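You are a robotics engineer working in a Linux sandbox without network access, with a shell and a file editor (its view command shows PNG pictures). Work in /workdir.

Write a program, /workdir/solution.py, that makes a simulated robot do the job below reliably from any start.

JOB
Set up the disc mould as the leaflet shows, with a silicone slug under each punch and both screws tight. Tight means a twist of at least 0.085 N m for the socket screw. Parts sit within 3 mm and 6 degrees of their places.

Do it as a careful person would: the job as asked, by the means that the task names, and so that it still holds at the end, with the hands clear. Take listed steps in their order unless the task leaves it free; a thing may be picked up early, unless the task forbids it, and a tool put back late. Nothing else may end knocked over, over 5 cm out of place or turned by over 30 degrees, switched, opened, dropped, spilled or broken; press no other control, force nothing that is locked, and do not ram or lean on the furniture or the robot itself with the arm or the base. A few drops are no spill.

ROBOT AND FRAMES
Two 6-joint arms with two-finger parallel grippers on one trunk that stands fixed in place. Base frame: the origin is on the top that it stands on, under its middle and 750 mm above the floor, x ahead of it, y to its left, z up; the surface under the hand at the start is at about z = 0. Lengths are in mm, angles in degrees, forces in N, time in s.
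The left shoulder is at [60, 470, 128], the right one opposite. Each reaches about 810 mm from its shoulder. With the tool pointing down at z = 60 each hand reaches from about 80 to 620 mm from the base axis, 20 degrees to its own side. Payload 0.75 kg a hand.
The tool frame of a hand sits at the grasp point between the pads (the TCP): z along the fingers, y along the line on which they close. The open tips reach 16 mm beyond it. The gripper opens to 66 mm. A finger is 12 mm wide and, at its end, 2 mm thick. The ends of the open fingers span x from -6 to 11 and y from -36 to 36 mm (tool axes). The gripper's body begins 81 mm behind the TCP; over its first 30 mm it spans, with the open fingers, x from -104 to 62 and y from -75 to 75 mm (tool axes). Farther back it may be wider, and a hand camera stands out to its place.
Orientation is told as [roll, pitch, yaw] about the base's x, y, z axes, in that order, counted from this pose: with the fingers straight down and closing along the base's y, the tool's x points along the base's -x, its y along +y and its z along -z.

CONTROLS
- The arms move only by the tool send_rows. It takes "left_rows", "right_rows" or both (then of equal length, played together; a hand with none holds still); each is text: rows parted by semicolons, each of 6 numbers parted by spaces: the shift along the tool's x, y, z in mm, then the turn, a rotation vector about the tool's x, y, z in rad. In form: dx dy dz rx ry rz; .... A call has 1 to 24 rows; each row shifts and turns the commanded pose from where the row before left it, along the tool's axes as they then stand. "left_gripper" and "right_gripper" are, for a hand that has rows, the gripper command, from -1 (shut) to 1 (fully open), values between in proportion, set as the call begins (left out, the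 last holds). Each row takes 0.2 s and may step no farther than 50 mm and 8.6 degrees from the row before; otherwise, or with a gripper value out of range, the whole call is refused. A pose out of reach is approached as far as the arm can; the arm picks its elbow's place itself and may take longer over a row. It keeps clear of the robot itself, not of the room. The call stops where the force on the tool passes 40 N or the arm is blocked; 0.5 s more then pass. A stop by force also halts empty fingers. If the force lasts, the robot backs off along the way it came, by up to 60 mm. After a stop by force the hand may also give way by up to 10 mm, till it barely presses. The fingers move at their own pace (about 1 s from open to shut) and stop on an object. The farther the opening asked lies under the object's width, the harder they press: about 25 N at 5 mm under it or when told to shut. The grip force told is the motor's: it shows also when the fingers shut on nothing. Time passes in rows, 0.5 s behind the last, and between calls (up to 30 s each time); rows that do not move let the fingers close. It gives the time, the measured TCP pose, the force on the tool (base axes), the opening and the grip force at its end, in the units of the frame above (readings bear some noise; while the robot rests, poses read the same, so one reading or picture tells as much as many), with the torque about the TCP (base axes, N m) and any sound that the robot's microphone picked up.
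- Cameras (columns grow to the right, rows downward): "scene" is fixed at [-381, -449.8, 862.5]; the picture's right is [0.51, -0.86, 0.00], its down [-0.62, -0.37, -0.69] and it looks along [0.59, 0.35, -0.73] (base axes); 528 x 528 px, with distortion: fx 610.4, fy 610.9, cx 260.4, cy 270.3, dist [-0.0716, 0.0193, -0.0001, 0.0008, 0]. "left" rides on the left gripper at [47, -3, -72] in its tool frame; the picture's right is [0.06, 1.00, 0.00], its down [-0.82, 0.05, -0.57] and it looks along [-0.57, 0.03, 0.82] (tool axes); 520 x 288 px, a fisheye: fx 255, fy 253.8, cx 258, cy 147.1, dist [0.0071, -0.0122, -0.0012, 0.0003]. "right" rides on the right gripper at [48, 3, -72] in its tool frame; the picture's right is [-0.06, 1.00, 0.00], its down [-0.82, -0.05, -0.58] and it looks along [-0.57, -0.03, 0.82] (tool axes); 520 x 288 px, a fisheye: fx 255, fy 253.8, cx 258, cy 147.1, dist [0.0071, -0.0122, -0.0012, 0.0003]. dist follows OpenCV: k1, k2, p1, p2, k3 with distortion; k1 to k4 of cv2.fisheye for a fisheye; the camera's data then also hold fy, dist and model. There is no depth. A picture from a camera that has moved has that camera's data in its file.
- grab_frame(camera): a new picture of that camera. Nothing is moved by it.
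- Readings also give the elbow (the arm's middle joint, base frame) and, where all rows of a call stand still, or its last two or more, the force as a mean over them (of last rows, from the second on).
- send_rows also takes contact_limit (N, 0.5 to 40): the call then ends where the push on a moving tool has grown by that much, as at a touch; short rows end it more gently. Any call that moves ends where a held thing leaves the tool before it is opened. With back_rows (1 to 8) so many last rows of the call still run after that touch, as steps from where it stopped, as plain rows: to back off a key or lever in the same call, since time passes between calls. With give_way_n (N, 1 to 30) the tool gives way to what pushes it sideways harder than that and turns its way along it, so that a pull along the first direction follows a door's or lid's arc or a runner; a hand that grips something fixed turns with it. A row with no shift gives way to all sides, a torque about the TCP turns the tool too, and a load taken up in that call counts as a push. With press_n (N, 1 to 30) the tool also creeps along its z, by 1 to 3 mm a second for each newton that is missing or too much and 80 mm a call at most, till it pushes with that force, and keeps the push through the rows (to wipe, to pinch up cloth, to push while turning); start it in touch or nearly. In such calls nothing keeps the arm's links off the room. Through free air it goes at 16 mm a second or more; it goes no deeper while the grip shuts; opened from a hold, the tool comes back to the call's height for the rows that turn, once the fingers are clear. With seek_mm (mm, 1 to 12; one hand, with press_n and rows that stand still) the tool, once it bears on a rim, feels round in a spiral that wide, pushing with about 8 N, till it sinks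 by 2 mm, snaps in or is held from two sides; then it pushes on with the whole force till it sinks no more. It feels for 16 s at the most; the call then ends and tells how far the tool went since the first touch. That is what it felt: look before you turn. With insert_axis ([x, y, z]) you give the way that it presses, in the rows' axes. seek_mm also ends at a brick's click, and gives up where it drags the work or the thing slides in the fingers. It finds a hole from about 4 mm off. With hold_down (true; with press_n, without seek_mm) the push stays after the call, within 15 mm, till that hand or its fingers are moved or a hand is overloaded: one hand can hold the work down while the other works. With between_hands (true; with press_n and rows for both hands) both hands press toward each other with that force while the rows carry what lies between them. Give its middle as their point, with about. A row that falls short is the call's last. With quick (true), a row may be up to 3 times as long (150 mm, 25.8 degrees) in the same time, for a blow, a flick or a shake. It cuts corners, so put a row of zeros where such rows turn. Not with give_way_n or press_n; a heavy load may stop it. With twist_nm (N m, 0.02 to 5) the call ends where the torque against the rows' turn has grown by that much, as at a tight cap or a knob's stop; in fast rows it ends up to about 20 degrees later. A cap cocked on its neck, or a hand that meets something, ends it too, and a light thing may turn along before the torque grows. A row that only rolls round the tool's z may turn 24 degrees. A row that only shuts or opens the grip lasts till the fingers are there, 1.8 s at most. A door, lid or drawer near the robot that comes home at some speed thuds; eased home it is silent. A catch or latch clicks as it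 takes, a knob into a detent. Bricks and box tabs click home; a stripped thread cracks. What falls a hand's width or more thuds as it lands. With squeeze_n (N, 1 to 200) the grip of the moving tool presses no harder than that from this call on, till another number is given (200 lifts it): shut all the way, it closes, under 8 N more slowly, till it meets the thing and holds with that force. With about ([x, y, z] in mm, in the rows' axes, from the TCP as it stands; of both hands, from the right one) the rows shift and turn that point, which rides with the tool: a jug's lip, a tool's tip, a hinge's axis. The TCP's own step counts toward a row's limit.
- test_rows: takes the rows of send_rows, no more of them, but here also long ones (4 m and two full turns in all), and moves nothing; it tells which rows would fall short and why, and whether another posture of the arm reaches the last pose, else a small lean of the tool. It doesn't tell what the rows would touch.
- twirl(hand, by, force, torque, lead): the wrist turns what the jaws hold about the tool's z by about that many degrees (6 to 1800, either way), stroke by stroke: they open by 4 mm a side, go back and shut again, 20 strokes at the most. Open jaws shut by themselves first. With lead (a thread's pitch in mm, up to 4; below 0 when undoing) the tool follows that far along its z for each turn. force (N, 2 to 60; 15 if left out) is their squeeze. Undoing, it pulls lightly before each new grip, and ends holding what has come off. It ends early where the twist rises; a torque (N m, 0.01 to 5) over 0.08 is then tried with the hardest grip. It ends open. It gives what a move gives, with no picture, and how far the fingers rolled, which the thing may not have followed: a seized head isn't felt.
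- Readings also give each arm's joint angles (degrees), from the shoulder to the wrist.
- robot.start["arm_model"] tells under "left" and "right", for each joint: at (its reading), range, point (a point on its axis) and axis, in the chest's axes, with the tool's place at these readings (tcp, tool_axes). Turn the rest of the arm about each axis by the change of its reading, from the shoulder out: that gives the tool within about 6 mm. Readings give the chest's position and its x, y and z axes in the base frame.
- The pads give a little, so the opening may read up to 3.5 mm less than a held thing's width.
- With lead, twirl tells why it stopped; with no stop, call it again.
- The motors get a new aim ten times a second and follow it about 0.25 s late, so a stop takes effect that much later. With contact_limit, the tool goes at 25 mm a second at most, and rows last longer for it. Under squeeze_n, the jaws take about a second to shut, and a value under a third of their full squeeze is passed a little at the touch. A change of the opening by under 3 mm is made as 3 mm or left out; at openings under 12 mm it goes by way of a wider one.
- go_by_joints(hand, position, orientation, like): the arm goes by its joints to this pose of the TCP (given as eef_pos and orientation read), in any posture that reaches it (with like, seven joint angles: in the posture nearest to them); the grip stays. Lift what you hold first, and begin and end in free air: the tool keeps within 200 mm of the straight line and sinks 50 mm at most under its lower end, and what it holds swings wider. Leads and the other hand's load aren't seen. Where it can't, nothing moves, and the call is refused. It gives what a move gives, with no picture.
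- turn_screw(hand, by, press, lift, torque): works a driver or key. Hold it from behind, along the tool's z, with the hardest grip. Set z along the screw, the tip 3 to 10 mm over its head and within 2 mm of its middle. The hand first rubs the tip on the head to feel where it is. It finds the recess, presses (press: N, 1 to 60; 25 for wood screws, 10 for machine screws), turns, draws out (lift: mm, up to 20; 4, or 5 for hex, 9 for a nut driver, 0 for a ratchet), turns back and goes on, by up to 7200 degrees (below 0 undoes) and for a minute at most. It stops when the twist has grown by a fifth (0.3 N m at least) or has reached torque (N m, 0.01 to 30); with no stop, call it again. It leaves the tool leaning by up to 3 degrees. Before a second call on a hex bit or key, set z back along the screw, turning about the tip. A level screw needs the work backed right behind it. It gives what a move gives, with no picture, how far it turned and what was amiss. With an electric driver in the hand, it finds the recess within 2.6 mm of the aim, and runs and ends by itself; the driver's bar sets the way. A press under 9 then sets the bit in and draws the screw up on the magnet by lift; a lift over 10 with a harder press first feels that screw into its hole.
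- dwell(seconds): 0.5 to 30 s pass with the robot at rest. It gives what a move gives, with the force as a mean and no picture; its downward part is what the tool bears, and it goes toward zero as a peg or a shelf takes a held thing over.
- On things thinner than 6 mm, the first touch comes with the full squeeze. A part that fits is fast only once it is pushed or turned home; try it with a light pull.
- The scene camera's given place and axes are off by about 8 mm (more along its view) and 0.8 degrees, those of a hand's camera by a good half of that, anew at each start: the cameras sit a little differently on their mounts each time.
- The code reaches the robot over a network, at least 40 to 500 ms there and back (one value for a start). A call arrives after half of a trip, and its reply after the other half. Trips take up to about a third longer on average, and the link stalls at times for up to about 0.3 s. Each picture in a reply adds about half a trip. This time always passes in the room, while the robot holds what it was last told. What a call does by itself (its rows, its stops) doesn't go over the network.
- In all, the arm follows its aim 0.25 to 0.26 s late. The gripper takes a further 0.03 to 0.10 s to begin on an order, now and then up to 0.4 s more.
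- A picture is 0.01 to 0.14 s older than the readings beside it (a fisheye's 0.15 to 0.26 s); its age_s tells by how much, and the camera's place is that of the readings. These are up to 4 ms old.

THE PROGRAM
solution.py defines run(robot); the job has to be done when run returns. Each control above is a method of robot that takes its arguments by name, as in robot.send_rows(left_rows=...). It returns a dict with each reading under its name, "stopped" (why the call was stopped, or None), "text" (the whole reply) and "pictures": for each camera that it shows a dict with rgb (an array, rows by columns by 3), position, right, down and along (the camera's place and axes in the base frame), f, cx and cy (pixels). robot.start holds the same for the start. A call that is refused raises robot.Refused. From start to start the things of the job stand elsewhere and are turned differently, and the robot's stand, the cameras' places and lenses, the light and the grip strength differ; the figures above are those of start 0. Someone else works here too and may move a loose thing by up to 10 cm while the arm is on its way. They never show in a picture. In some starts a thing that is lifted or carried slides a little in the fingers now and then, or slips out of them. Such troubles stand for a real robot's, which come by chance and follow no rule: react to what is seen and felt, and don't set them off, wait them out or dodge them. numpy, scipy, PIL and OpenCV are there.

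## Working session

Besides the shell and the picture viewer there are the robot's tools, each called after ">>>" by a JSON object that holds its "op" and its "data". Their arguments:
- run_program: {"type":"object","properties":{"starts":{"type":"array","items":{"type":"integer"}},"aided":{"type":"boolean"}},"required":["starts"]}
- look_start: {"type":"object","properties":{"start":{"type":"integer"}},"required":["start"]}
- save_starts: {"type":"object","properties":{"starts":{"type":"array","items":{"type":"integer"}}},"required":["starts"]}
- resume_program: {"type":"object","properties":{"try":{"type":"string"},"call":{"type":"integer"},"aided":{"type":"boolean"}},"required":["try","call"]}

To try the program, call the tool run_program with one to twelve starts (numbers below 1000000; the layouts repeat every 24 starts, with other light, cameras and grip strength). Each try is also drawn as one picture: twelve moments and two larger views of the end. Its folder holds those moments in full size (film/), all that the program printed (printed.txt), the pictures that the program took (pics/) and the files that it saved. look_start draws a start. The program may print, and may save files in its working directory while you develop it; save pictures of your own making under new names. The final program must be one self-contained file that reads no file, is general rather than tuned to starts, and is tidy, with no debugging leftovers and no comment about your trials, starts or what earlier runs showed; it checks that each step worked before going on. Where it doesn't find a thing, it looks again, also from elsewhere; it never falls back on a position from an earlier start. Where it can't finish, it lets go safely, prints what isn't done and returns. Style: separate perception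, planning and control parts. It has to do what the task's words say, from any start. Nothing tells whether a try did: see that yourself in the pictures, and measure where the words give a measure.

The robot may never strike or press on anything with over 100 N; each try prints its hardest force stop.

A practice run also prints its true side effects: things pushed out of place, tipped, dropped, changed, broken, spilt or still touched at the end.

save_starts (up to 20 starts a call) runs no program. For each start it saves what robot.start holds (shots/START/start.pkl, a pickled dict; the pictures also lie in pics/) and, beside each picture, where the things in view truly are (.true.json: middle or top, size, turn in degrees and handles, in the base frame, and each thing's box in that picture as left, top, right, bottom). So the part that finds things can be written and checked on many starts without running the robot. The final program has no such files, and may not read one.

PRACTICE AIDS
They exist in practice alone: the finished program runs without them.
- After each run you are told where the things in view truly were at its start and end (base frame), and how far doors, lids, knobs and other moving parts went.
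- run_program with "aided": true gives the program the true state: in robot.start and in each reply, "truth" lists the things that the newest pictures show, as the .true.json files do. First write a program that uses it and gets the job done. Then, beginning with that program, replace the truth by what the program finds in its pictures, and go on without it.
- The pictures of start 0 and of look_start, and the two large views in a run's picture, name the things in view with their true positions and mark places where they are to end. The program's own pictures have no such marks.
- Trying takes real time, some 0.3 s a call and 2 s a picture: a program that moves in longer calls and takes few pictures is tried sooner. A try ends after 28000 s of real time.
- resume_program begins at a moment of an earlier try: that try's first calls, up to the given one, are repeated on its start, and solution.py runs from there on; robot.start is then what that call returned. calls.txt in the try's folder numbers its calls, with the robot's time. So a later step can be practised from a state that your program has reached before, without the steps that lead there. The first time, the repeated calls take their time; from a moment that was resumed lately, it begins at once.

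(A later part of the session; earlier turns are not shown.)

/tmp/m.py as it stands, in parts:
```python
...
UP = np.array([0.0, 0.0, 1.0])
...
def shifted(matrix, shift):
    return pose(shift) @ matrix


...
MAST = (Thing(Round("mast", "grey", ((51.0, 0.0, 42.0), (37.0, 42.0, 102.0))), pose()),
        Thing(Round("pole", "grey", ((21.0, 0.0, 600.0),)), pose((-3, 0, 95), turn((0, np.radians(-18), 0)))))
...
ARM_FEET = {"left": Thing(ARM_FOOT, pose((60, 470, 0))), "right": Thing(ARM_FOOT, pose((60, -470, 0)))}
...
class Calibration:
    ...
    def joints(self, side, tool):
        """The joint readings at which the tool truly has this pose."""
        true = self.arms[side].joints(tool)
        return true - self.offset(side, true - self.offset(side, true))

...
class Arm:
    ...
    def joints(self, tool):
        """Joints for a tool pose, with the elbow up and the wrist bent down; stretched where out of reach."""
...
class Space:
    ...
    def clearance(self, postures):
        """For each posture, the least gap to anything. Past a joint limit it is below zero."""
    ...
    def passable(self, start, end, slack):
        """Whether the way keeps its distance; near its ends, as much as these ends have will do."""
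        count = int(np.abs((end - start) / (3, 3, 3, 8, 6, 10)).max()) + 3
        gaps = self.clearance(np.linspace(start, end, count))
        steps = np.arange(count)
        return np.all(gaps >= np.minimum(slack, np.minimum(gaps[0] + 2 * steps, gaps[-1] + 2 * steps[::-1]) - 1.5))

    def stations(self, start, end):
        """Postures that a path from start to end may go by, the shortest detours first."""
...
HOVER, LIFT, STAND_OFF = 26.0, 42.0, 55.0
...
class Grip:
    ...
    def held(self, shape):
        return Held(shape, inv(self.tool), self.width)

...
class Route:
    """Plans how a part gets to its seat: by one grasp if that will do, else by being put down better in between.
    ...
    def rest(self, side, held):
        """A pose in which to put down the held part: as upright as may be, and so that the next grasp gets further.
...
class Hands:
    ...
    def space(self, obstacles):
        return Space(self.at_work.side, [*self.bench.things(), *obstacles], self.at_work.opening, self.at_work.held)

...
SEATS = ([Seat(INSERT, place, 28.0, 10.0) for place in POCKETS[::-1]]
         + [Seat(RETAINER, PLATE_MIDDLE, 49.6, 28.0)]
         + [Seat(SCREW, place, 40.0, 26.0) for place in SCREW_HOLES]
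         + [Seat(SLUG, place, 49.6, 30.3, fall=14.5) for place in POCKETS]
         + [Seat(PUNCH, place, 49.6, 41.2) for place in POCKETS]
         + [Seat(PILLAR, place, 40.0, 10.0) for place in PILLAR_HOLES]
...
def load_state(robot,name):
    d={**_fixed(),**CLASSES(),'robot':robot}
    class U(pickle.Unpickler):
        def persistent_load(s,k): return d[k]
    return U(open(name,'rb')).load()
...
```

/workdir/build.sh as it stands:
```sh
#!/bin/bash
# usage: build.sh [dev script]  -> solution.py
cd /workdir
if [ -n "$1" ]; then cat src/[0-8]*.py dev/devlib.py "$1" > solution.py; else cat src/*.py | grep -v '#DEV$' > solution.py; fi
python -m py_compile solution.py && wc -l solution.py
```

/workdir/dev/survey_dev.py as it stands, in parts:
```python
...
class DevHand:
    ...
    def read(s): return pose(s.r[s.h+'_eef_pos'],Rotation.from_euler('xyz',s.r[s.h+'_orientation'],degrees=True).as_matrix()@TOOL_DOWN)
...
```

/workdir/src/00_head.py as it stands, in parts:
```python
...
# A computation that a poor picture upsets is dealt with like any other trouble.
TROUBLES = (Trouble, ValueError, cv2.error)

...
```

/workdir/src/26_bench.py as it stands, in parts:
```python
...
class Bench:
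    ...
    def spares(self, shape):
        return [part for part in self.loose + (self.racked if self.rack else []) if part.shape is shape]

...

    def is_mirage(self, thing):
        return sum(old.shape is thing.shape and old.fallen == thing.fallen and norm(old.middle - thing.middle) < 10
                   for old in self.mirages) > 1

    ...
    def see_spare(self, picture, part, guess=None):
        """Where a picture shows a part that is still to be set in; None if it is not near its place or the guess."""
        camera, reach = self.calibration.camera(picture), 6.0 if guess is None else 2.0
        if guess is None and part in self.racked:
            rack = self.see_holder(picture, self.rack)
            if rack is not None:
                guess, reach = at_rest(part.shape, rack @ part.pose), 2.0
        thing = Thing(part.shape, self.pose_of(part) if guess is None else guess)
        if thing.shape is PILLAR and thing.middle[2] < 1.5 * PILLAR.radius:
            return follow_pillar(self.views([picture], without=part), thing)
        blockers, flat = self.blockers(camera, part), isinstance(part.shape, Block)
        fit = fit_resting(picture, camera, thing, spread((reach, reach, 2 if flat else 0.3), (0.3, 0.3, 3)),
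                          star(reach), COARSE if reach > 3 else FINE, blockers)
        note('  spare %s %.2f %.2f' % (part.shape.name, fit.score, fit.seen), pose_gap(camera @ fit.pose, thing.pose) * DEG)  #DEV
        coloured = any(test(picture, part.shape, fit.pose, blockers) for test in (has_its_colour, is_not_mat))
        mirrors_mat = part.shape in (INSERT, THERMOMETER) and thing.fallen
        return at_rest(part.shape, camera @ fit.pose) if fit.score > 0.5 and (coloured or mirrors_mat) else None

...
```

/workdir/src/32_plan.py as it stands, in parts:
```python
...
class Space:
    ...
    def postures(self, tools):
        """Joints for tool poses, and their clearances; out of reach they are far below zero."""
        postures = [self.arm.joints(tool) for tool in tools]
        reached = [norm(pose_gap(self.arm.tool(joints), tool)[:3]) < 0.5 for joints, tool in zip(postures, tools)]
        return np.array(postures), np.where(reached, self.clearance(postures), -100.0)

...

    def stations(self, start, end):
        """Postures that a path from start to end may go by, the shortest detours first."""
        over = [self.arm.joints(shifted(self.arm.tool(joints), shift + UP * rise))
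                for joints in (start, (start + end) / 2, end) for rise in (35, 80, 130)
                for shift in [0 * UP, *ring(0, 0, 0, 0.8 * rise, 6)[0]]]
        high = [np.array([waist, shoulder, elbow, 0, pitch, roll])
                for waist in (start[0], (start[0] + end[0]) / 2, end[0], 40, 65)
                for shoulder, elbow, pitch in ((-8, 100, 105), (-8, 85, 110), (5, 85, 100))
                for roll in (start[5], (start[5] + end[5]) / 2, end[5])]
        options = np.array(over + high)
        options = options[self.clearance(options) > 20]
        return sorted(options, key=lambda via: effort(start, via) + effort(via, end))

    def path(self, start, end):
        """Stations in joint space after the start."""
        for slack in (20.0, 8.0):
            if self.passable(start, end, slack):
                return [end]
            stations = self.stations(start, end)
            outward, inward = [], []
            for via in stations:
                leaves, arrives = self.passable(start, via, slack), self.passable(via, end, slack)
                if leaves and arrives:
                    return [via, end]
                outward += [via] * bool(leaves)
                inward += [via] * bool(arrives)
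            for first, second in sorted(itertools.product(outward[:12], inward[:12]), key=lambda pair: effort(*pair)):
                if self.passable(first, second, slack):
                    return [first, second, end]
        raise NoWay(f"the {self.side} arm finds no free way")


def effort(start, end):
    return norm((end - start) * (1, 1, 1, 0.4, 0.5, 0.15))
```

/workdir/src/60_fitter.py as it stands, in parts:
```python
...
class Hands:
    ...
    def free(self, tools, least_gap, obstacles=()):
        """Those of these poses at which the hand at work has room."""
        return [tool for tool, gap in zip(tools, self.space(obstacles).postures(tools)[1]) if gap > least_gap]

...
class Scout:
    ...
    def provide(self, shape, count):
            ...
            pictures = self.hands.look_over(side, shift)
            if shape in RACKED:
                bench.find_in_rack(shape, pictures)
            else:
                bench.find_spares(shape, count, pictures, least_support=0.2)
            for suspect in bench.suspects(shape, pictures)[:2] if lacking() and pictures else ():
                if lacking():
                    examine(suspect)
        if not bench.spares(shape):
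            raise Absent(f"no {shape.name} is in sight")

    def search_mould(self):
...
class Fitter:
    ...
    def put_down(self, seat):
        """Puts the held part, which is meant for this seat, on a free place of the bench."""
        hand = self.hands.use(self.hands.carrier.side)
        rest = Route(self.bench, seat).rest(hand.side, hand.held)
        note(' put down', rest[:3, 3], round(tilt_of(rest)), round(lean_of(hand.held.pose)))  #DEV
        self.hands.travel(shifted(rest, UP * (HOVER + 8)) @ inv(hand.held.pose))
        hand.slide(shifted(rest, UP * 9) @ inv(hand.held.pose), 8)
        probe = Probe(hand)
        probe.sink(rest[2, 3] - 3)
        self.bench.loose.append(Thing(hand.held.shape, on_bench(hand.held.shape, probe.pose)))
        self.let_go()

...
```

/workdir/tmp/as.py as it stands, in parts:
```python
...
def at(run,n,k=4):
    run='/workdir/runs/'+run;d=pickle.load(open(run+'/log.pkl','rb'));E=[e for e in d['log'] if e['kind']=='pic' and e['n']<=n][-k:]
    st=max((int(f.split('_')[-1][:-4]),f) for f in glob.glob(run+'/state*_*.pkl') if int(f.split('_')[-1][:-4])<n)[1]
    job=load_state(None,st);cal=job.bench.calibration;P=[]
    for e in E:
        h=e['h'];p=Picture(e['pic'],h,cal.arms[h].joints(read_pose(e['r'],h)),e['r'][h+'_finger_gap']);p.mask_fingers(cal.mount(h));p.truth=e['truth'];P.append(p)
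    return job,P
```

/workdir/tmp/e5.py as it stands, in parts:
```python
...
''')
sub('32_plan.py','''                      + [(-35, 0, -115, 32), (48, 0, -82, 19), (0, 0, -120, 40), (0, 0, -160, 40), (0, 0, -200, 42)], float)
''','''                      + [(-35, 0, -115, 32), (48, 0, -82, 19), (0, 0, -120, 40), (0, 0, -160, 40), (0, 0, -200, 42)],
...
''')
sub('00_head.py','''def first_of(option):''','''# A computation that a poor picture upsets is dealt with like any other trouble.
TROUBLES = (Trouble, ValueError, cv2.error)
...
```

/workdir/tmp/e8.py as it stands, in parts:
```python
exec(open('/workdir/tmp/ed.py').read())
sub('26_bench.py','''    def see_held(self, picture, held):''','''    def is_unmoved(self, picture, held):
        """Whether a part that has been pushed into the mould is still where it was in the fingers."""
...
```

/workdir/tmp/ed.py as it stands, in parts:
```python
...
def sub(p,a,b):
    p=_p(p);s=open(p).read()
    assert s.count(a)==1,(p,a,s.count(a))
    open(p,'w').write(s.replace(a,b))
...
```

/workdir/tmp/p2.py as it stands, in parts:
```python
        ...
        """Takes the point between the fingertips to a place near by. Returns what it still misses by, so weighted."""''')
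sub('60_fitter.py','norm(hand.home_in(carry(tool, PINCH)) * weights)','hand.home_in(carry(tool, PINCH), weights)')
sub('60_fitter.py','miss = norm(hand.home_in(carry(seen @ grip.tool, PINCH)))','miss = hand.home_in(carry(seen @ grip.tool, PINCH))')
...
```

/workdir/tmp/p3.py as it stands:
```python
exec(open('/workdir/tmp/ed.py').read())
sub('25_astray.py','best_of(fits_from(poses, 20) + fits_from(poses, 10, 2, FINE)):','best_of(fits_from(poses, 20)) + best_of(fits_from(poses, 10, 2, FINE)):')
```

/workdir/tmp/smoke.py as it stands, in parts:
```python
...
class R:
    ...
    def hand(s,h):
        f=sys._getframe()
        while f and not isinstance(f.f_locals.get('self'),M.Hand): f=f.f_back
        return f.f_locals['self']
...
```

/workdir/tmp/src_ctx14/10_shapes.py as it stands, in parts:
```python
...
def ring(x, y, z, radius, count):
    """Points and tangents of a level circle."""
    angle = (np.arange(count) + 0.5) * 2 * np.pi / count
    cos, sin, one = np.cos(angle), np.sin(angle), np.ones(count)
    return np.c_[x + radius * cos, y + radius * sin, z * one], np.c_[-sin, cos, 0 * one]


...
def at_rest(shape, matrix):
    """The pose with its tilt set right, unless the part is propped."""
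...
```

```bash
cd /workdir; cat > tmp/t1.py <<'E'
exec(open('/workdir/tmp/as.py').read())
import glob
st=sorted(glob.glob('/workdir/runs/050_start144/state20_*.pkl'));print(st)
job=load_state(None,st[-1]);h=job.hands.at_work;print(h.side,h.held,h.joints,h.tool[:3,3])
job,P=at('050_start144',1697);h=job.hands.at_work;print(h.side,h.held is not None,h.joints,h.tool[:3,3],h.opening)
seat=SEATS[-1];rest=Route(job.bench,seat).rest(h.side,h.held)
tool=shifted(rest, UP * (HOVER + 8)) @ inv(h.held.pose)
sp=job.hands.space(());a=h.arm.joints(h.tool);b=h.arm.joints(tool);print(a,b,sp.clearance([a,b]))
S=sp.stations(a,b);print(len(S))
for sl in (20,8): print(sl,sum(sp.passable(a,v,sl) for v in S),sum(sp.passable(v,b,sl) for v in S))
for v in S[:5]: print(v.round(),sp.clearance(np.linspace(v,b,20)).round())
E
python tmp/t1.py 2>&1 | tail -30
```

```text
['/workdir/runs/050_start144/state20_1618.pkl', '/workdir/runs/050_start144/state20_1645.pkl', '/workdir/runs/050_start144/state20_1659.pkl', '/workdir/runs/050_start144/state20_1697.pkl', '/workdir/runs/050_start144/state20_1702.pkl', '/workdir/runs/050_start144/state20_1707.pkl', '/workdir/runs/050_start144/state20_1712.pkl']
right Held(shape=Round(name='thermometer', colour='white', steps=((2.9, 0.0, 37.5), (14.6, 37.5, 46.5)), bore=0.0, rests=(73, 90, 180)), pose=array([[  0.69,   0.  ,   0.72, -24.81],
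       [ -0.  ,   1.  ,  -0.01,   0.2 ],
       [ -0.72,   0.  ,   0.69, -15.01],
       [  0.  ,   0.  ,   0.  ,   1.  ]]), width=29.2) [  -4.66   13.23   97.56   11.38  107.03 -154.53] [ 342.95 -450.57  151.66]
right False [ 66.21  14.59  86.03  -8.39  80.09 -64.68] [ 253.45 -100.81  148.62] 14.0
Traceback (most recent call last):
  File "/workdir/tmp/t1.py", line 6, in <module>
    seat=SEATS[-1];rest=Route(job.bench,seat).rest(h.side,h.held)
                        ~~~~~~~~~~~~~~~~~~~~~~~~~~^^^^^^^^^^^^^^^
  File "/tmp/m.py", line 2032, in rest
    rests = rests_at(self.bench, side, held, spot, tilt)
  File "/tmp/m.py", line 1933, in rests_at
    obstacles, opening = bench.things() + bench.keys, min(held.width + HANDLING[held.shape].slack, WIDEST_OPENING)
                                                          ^^^^^^^^^^
AttributeError: 'NoneType' object has no attribute 'width'
```

```bash
cd /workdir; sed -i '/^job,P=at/d' tmp/t1.py; python tmp/t1.py 2>&1 | tail -12
```

```text
       [ -0.  ,   1.  ,  -0.01,   0.2 ],
       [ -0.72,   0.  ,   0.69, -15.01],
       [  0.  ,   0.  ,   0.  ,   1.  ]]), width=29.2) [  -4.66   13.23   97.56   11.38  107.03 -154.53] [ 342.95 -450.57  151.66]
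[  -6.79   12.24   98.97   16.11  107.74 -157.03] [101.23  18.22 112.47 -46.94  68.62 -52.85] [15.55 15.83]
63
20 0 32
8 0 53
[  47.   12.  103.  -15.   94. -107.] [26. 34. 43. 50. 48. 44. 39. 35. 23. 15. 11. 12. 18. 14. 19. 24. 27. 23. 22. 16.]
[  51.   11.  104.  -13.   95. -103.] [50. 55. 51. 47. 43. 40. 36. 26. 18. 13. 13. 17. 20. 21. 25. 29. 27. 23. 22. 16.]
[  44.    9.  108.  -17.   92. -109.] [22. 30. 38. 44. 48. 46. 42. 37. 33. 21. 13. 11. 15. 18. 19. 25. 29. 25. 23. 16.]
[  49.    8.  109.  -15.   93. -105.] [46. 53. 51. 48. 44. 41. 38. 35. 26. 18. 14. 15. 21. 22. 25. 29. 31. 26. 23. 16.]
[  50.   16.   97.  -14.   96. -105.] [29. 39. 48. 51. 46. 42. 37. 26. 17. 13. 11. 15. 11. 13. 19. 24. 23. 20. 21. 16.]
```

```bash
cd /workdir; cat >> tmp/t1.py <<'E'
print(MAST, ARM_FEET['right'])
for v in S[::8]: print(v.round(),sp.clearance(np.linspace(a,v,20)).round())
for sh in [(0,0,30),(0,0,60),(0,30,0),(0,60,0),(-30,0,0),(-60,0,0),(-40,40,0),(-40,40,40),(30,0,0)]:
    v=sp.arm.joints(shifted(sp.arm.tool(a),sh));print(sh,v.round(),sp.clearance(np.linspace(a,v,6)).round())
E
python tmp/t1.py 2>&1 | tail -19 | cut -c1-400
```

```text
       [   0.,    0.,    1.,    0.],
       [   0.,    0.,    0.,    1.]]))
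[  47.   12.  103.  -15.   94. -107.] [ 16.   2. -12. -25. -26. -26. -26. -40. -40. -33. -28. -23. -19. -19. -15.  -8.  -1.   8.  16.  26.]
[101.  14. 111. -45.  73. -57.] [ 16. -12. -26. -26. -40. -36. -19. -19.  -5.  11.  30.  41.  37.  34.  21.  25.  26.  26.  25.  26.]
[  53.   18.   85.  -13.  107. -104.] [ 16.  -0. -16. -26. -26. -26. -39. -40. -37. -36. -28. -19. -19. -18.  -9.   1.  12.  24.  37.  51.]
[102.  10. 117. -46.  72. -55.] [ 16. -12. -26. -26. -37. -30. -19. -11.   4.  20.  39.  38.  36.  35.  26.  29.  43.  48.  51.  49.]
[ 88.  14.  90. -45.  78. -81.] [ 16.  -8. -26. -26. -40. -40. -28. -25. -19. -19.  -5.  12.  22.  35.  51.  69.  74.  67.  66.  54.]
[ 65.  -8. 100.   0. 105. -53.] [ 16.  -4. -23. -26. -26. -18.  -8.   3.  14.  27.  40.  54.  68.  84.  99. 107. 105. 101.  97.  93.]
[ 47.  -8.  85.   0. 110. -53.] [ 16.   1. -12. -26. -26. -26. -26. -19. -11.  -2.   7.  18.  29.  42.  56.  70.  85.  96.  93.  90.]
[101.  -8. 100.   0. 105. -53.] [ 16. -16. -26. -23. -18.   0.  20.  42.  66.  91. 117. 128. 127. 124. 120. 107.  90.  80.  78.  84.]
(0, 0, 30) [  -7.   10.   95.   17.  113. -155.] [16. 16. 16. 16. 16. 16.]
(0, 0, 60) [  -7.    9.   91.   17.  118. -154.] [16. 15. 15. 15. 15. 16.]
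(0, 30, 0) [  -3.   12.  100.   19.  106. -153.] [ 16.  10.   4.  -2.  -8. -14.]
(0, 60, 0) [   2.   12.  100.   21.  105. -149.] [ 16.   4.  -8. -20. -26. -26.]
(-30, 0, 0) [  -7.    7.  106.   16.  106. -158.] [16. 16. 17. 18. 19. 20.]
(-60, 0, 0) [  -8.    2.  113.   15.  105. -159.] [16. 17. 19. 21. 25. 25.]
(-40, 40, 0) [  -1.    5.  109.   19.  104. -153.] [ 16.   8.   1.  -6. -11. -10.]
(-40, 40, 40) [  -1.    2.  104.   20.  111. -150.] [16.  8.  1. -5. -4.  5.]
(30, 0, 0) [  -6.   18.   91.   17.  110. -156.] [16. 15. 14. 13. 12. 11.]
```

```bash
cd /workdir; cp -r src tmp/src_ctx15; cat > tmp/p1.py <<'E'
exec(open('/workdir/tmp/ed.py').read())
sub('32_plan.py','''    def stations(self, start, end):
        """Postures that a path from start to end may go by, the shortest detours first."""
        over = [self.arm.joints(shifted(self.arm.tool(joints), shift + UP * rise))
                for joints in (start, (start + end) / 2, end) for rise in (35, 80, 130)
                for shift in [0 * UP, *ring(0, 0, 0, 0.8 * rise, 6)[0]]]''','''    def stations(self, start, end, slack):
        """Postures that a path from start to end may go by, the shortest detours first."""
        detours = ((35, 28), (80, 64), (130, 104)) + ((20, 110),) * (slack < 20)
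        over = [self.arm.joints(shifted(self.arm.tool(joints), shift + UP * rise))
                for joints in (start, (start + end) / 2, end) for rise, aside in detours
                for shift in [0 * UP, *ring(0, 0, 0, aside, 6)[0]]]''')
sub('32_plan.py','options[self.clearance(options) > 20]','options[self.clearance(options) > slack + 2 * (slack < 20)]')
sub('32_plan.py','slack + 2 * (slack < 20)]','slack]')
sub('32_plan.py','stations = self.stations(start, end)\n            outward, inward = [], []\n            for via in stations:','outward, inward = [], []\n            for via in self.stations(start, end, slack):')
sub('60_fitter.py','''        return [tool for tool, gap in zip(tools, self.space(obstacles).postures(tools)[1]) if gap > least_gap]''','''        space = self.space(obstacles)
        return [tool for tool in tools if space.postures([tool])[1][0] > least_gap]''')
sub('00_head.py','TROUBLES = (Trouble, ValueError, cv2.error)','TROUBLES = (Trouble, ValueError, LookupError, ArithmeticError, cv2.error)')
sub('60_fitter.py','rest = Route(self.bench, seat).rest(hand.side, hand.held)','rest = Route(self.bench, seat, self.failed_grasps).rest(hand.side, hand.held)')
sub('60_fitter.py','''        if not bench.spares(shape):
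            raise Absent''','''        if not bench.spares(shape):
            bench.relent(shape)
            raise Absent''')
sub('26_bench.py','''    def is_mirage(self, thing):''','''    def relent(self, shape):
        """Takes back the last refutation of a part of this shape."""
        for mirage in [mirage for mirage in self.mirages if mirage.shape is shape][-1:]:
            self.mirages.remove(mirage)

    def is_mirage(self, thing):''')
sub('26_bench.py','''        return at_rest(part.shape, camera @ fit.pose) if fit.score > 0.5 and (coloured or mirrors_mat) else None''','''        borne_out = fit.score > (0.42 if thing.fallen else 0.5) and (coloured or mirrors_mat)
        return at_rest(part.shape, camera @ fit.pose) if borne_out else None''')
E
python tmp/p1.py; grep -n "class Thing" -B2 -A28 src/10_shapes.py; cat > tmp/t1.py <<'E'
exec(open('/workdir/tmp/as.py').read())
import glob
st=sorted(glob.glob('/workdir/runs/050_start144/state20_*.pkl'))
job=load_state(None,st[-1]);h=job.hands.at_work
seat=SEATS[-1];rest=Route(job.bench,seat).rest(h.side,h.held)
tool=shifted(rest, UP * (HOVER + 8)) @ inv(h.held.pose)
sp=job.hands.space(());a=h.arm.joints(h.tool);b=h.arm.joints(tool);print(a,b,sp.clearance([a,b]))
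P=[a]+sp.path(a,b)
for u,v in zip(P,P[1:]): print(v.round(),sp.clearance(np.linspace(u,v,20)).round())
E
python tmp/t1.py 2>&1 | tail; grep -h "spare" runs/0{47,48,49,50}*/notes.txt | awk '{s=($3=="press")?$5:$4; if (s>0.40 && s<=0.5) print}' | wc -l
```

```text
256-
257-@dataclass(eq=False)
258:class Thing:
259-    """A shape at a pose."""
260-    shape: object
261-    pose: np.ndarray
262-
263-    @property
264-    def place(self):
265-        return self.pose[:3, 3]
266-
267-    @property
268-    def middle(self):
269-        return carry(self.pose, UP * self.shape.height / 2)
270-
271-    @property
272-    def fallen(self):
273-        return tilt_of(self.pose) > 45
274-
275-    def seen_from(self, frame):
276-        return Thing(self.shape, inv(frame) @ self.pose)
277-
278-
279-def tilted(shape, middle, yaw, tilt):
280-    """The pose of a part with its middle at this place, and its top tilted toward this yaw."""
281-    tilting = pose(rotation=turn((0, np.radians(tilt), 0)))
282-    return flat_pose(*middle[:2], yaw, middle[2]) @ tilting @ pose(-UP * shape.height / 2)
283-
284-
285-def resting(shape, place, yaw, tilt):
286-    """The pose of a part that rests on the bench with its middle over this place."""
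[  -6.79   12.24   98.97   16.11  107.74 -157.03] [101.23  18.22 112.47 -46.94  68.62 -52.85] [15.55 15.83]
Traceback (most recent call last):
  File "/workdir/tmp/t1.py", line 8, in <module>
    P=[a]+sp.path(a,b)
          ~~~~~~~^^^^^
  File "/tmp/m.py", line 1717, in path
    raise NoWay(f"the {self.side} arm finds no free way")
solution.NoWay: the right arm finds no free way
172
```

```bash
cd /workdir; grep -n "^MAST" -A4 src/*.py; grep -n "^ARM_FEET" -A3 src/*.py; cat > tmp/t2.py <<'E'
exec(open('/workdir/tmp/t1.py').read().split('P=[a]')[0])
S=sp.stations(a,b,8);O=[v for v in S if sp.passable(a,v,8)];I=[v for v in S if sp.passable(v,b,8)];print(len(S),len(O),len(I))
for v in O: print(v.round(),sp.arm.tool(v)[:3,3].round(),sum(sp.passable(v,w,8) for w in I), sp.clearance(np.linspace(v,I[0],14)).round())
for v in [np.array([-7,-8,100,0,105,-157.]),np.array([-7,-20,115,0,105,-157.]),np.array([0,-20,115,0,105,-157.]),np.array([5,-20,115,0,105,-157.]),np.array([5,-25,120,0,100,-157.])]:
  print(v,sp.arm.tool(v)[:3,3].round(),sp.clearance(np.linspace(a,v,10)).round(),sum(sp.passable(v,w,8) for w in I))
E
python tmp/t2.py 2>&1 | tail -30
```

```text
src/10_shapes.py:325:MAST = (Thing(Round("mast", "grey", ((51.0, 0.0, 42.0), (37.0, 42.0, 102.0))), pose()),
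src/10_shapes.py-326-        Thing(Round("pole", "grey", ((21.0, 0.0, 600.0),)), pose((-3, 0, 95), turn((0, np.radians(-18), 0)))))
src/10_shapes.py-327-ARM_FOOT = Round("arm's foot", "black", ((108.0, 0.0, 78.0), (50.0, 78.0, 150.0)))
src/10_shapes.py-328-ARM_FEET = {"left": Thing(ARM_FOOT, pose((60, 470, 0))), "right": Thing(ARM_FOOT, pose((60, -470, 0)))}
src/10_shapes.py:328:ARM_FEET = {"left": Thing(ARM_FOOT, pose((60, 470, 0))), "right": Thing(ARM_FOOT, pose((60, -470, 0)))}
[  -6.79   12.24   98.97   16.11  107.74 -157.03] [101.23  18.22 112.47 -46.94  68.62 -52.85] [15.55 15.83]
84 9 62
[  -7.   11.   97.   16.  111. -156.] [ 343. -451.  172.] 0 [ 16.  -5. -24. -26. -26. -40. -31. -21. -19. -19.  -9.   1.  13.  26.]
[  -7.   10.   95.   17.  114. -155.] [ 343. -451.  187.] 0 [ 16.  -5. -24. -26. -26. -36. -29. -20. -19. -17.  -8.   2.  13.  26.]
[  -9.    6.  100.   15.  113. -158.] [ 319. -465.  187.] 2 [ 11.  13.  -7. -24. -23. -26. -22. -18. -19. -15.  -7.   3.  13.  26.]
[  -8.   15.   88.   16.  116. -156.] [ 367. -465.  187.] 1 [ 11.   3. -19. -26. -26. -40. -39. -31. -23. -19. -14.  -2.  12.  26.]
[  -7.    9.   88.   18.  121. -152.] [ 343. -451.  232.] 1 [ 19.  -5. -25. -26. -26. -23. -20. -19. -19. -13.  -5.   4.  14.  26.]
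[  -7.   -8.  100.    0.  105. -105.] [ 317. -501.  232.] 25 [ 15.  33.  41.  18.  -6. -26. -26. -23. -18. -11.  -2.   9.  17.  26.]
[ -7.  -8. 100.   0. 105. -53.] [ 317. -501.  232.] 24 [ 13.  18.  -2.  -4.   4.   1. -26. -26. -26. -22. -11.   2.  17.  26.]
[  -7.   -8.   85.    0.  110. -105.] [ 343. -504.  303.] 42 [ 14.  33.  53.  39.  11. -10. -26. -23. -19. -12.  -3.   8.  17.  26.]
[ -7.  -8.  85.   0. 110. -53.] [ 343. -504.  303.] 40 [ 11.  36.  57.  49.  31.   5. -21. -26. -26. -23. -12.   1.  17.  26.]
[  -7.   -8.  100.    0.  105. -157.] [ 317. -502.  232.] [16. 19. 20. 17. 14. 11.  8.  6.  3.  1.] 44
[  -7.  -20.  115.    0.  105. -157.] [ 243. -492.  216.] [16. 19. 22. 20. 18. 16. 14. 12. 11.  9.] 55
[   0.  -20.  115.    0.  105. -157.] [ 244. -470.  216.] [16. 14. 14. 19. 30. 32. 33. 33. 33. 32.] 56
[   5.  -20.  115.    0.  105. -157.] [ 243. -454.  216.] [16. 11.  8. 14. 25. 40. 46. 48. 48. 49.] 56
[   5.  -25.  120.    0.  100. -157.] [ 234. -455.  206.] [16. 11.  9. 18. 32. 45. 46. 47. 48. 47.] 46
```

```bash
cd /workdir; cat > tmp/p2.py <<'E'
exec(open('/workdir/tmp/ed.py').read())
sub('32_plan.py','''            for first, second in sorted(itertools.product(outward[:12], inward[:12]), key=lambda pair: effort(*pair)):
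                if self.passable(first, second, slack):
                    return [first, second, end]''','''            pairs = itertools.product(outward[:most], inward[:most])
            for first, second in sorted(pairs, key=lambda pair: effort(*pair))[:400]:
                if self.passable(first, second, slack):
                    return [first, second, end]''')
sub('32_plan.py','for slack in (20.0, 8.0):','for slack, most in ((20.0, 12), (8.0, 60)):')
sub('32_plan.py','''        detours = ((35, 28), (80, 64), (130, 104)) + ((20, 110),) * (slack < 20)
        over = [self.arm.joints(shifted(self.arm.tool(joints), shift + UP * rise))
                for joints in (start, (start + end) / 2, end) for rise, aside in detours
                for shift in [0 * UP, *ring(0, 0, 0, aside, 6)[0]]]''','''        over = [self.arm.joints(shifted(self.arm.tool(joints), shift + UP * rise))
                for joints in (start, (start + end) / 2, end) for rise in (35, 80, 130)
                for shift in [0 * UP, *ring(0, 0, 0, 0.8 * rise, 6)[0]]]''')
sub('32_plan.py','in ((-8, 100, 105), (-8, 85, 110), (5, 85, 100))','in ((-8, 100, 105), (-8, 85, 110), (5, 85, 100), (-20, 115, 105))')
E
python tmp/p2.py; time python tmp/t1.py 2>&1 | tail
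```

```text
[  -6.79   12.24   98.97   16.11  107.74 -157.03] [101.23  18.22 112.47 -46.94  68.62 -52.85] [15.55 15.83]
[  -7.  -20.  115.    0.  105. -105.] [16. 18. 21. 24. 27. 29. 30. 31. 32. 33. 34. 35. 36. 34. 32. 30. 28. 26. 25. 23.]
[  35.   -6.  106.  -22.  104. -123.] [23. 29. 36. 42. 49. 57. 61. 54. 48. 43. 40. 38. 39. 40. 42. 44. 47. 49. 47. 48.]
[101.  18. 112. -47.  69. -53.] [48. 49. 52. 54. 53. 54. 57. 60. 65. 71. 72. 57. 48. 40. 30. 24. 21. 28. 23. 16.]
real	0m4.130s
user	0m4.289s
sys	0m0.036s
```

```bash
cd /workdir; sed -i 's/, (5, 85, 100), (-20, 115, 105))/, (5, 85, 100))/' src/32_plan.py; time python tmp/t1.py 2>&1 | tail -4; diff -r tmp/src_ctx15 src; ./build.sh dev/e20.py; timeout 500 python tmp/smoke.py 037_start54 220 | tail -5
```

```text
[  -6.79   12.24   98.97   16.11  107.74 -157.03] [101.23  18.22 112.47 -46.94  68.62 -52.85] [15.55 15.83]
[  -9.    6.  100.   15.  113. -158.] [16. 17. 17. 18. 19. 20. 21. 20. 19. 18. 18. 17. 16. 16. 15. 14. 13. 13. 12. 11.]
[  -3.   -2.  102.   20.  117. -149.] [11. 14. 17. 19. 22. 24. 24. 23. 22. 22. 22. 23. 23. 24. 25. 27. 28. 30. 32. 34.]
[101.  18. 112. -47.  69. -53.] [34. 27. 23. 20. 15. 16. 20. 26. 35. 45. 58. 50. 43. 37. 20. 18. 22. 29. 24. 16.]
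diff -r tmp/src_ctx15/00_head.py src/00_head.py
59c59
< TROUBLES = (Trouble, ValueError, cv2.error)
---
> TROUBLES = (Trouble, ValueError, LookupError, ArithmeticError, cv2.error)
diff -r tmp/src_ctx15/26_bench.py src/26_bench.py
102a103,107
>     def relent(self, shape):
>         """Takes back the last refutation of a part of this shape."""
>         for mirage in [mirage for mirage in self.mirages if mirage.shape is shape][-1:]:
>             self.mirages.remove(mirage)
> 
358c363,364
<         return at_rest(part.shape, camera @ fit.pose) if fit.score > 0.5 and (coloured or mirrors_mat) else None
---
>         borne_out = fit.score > (0.42 if thing.fallen else 0.5) and (coloured or mirrors_mat)
>         return at_rest(part.shape, camera @ fit.pose) if borne_out else None
diff -r tmp/src_ctx15/32_plan.py src/32_plan.py
62c62
<     def stations(self, start, end):
---
>     def stations(self, start, end, slack):
72c72
<         options = options[self.clearance(options) > 20]
---
>         options = options[self.clearance(options) > slack]
77c77
<         for slack in (20.0, 8.0):
---
>         for slack, most in ((20.0, 12), (8.0, 60)):
80d79
<             stations = self.stations(start, end)
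82c81
<             for via in stations:
---
>             for via in self.stations(start, end, slack):
88c87,88
<             for first, second in sorted(itertools.product(outward[:12], inward[:12]), key=lambda pair: effort(*pair)):
---
>             pairs = itertools.product(outward[:most], inward[:most])
>             for first, second in sorted(pairs, key=lambda pair: effort(*pair))[:400]:
diff -r tmp/src_ctx15/60_fitter.py src/60_fitter.py
54c54,55
<         return [tool for tool, gap in zip(tools, self.space(obstacles).postures(tools)[1]) if gap > least_gap]
---
>         space = self.space(obstacles)
>         return [tool for tool in tools if space.postures([tool])[1][0] > least_gap]
167a169
>             bench.relent(shape)
395c397
<         rest = Route(self.bench, seat).rest(hand.side, hand.held)
---
>         rest = Route(self.bench, seat, self.failed_grasps).rest(hand.side, hand.held)
3283 solution.py
  82 == set in the insert at (24.0, 0.0) 
 118 == set in the insert at (-12.0, 0.0) 
 153 == set in the insert at (-48.0, 0.0) 
 187 == set in the retainer plate at (-12.0, 0.0) 
calls 221 71 s
real	0m4.962s
user	0m5.139s
sys	0m0.022s
```

```bash
cd /workdir; ./build.sh; awk 'length>120' solution.py | wc -l; grep -n -E "note\(|#DEV|checkpoint|true_of|true_play" solution.py | wc -l; python -m pyflakes solution.py 2>&1 | head; cp solution.py tmp/final_c.py
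```

```text
3192 solution.py
0
0
python3.13: No module named pyflakes
```

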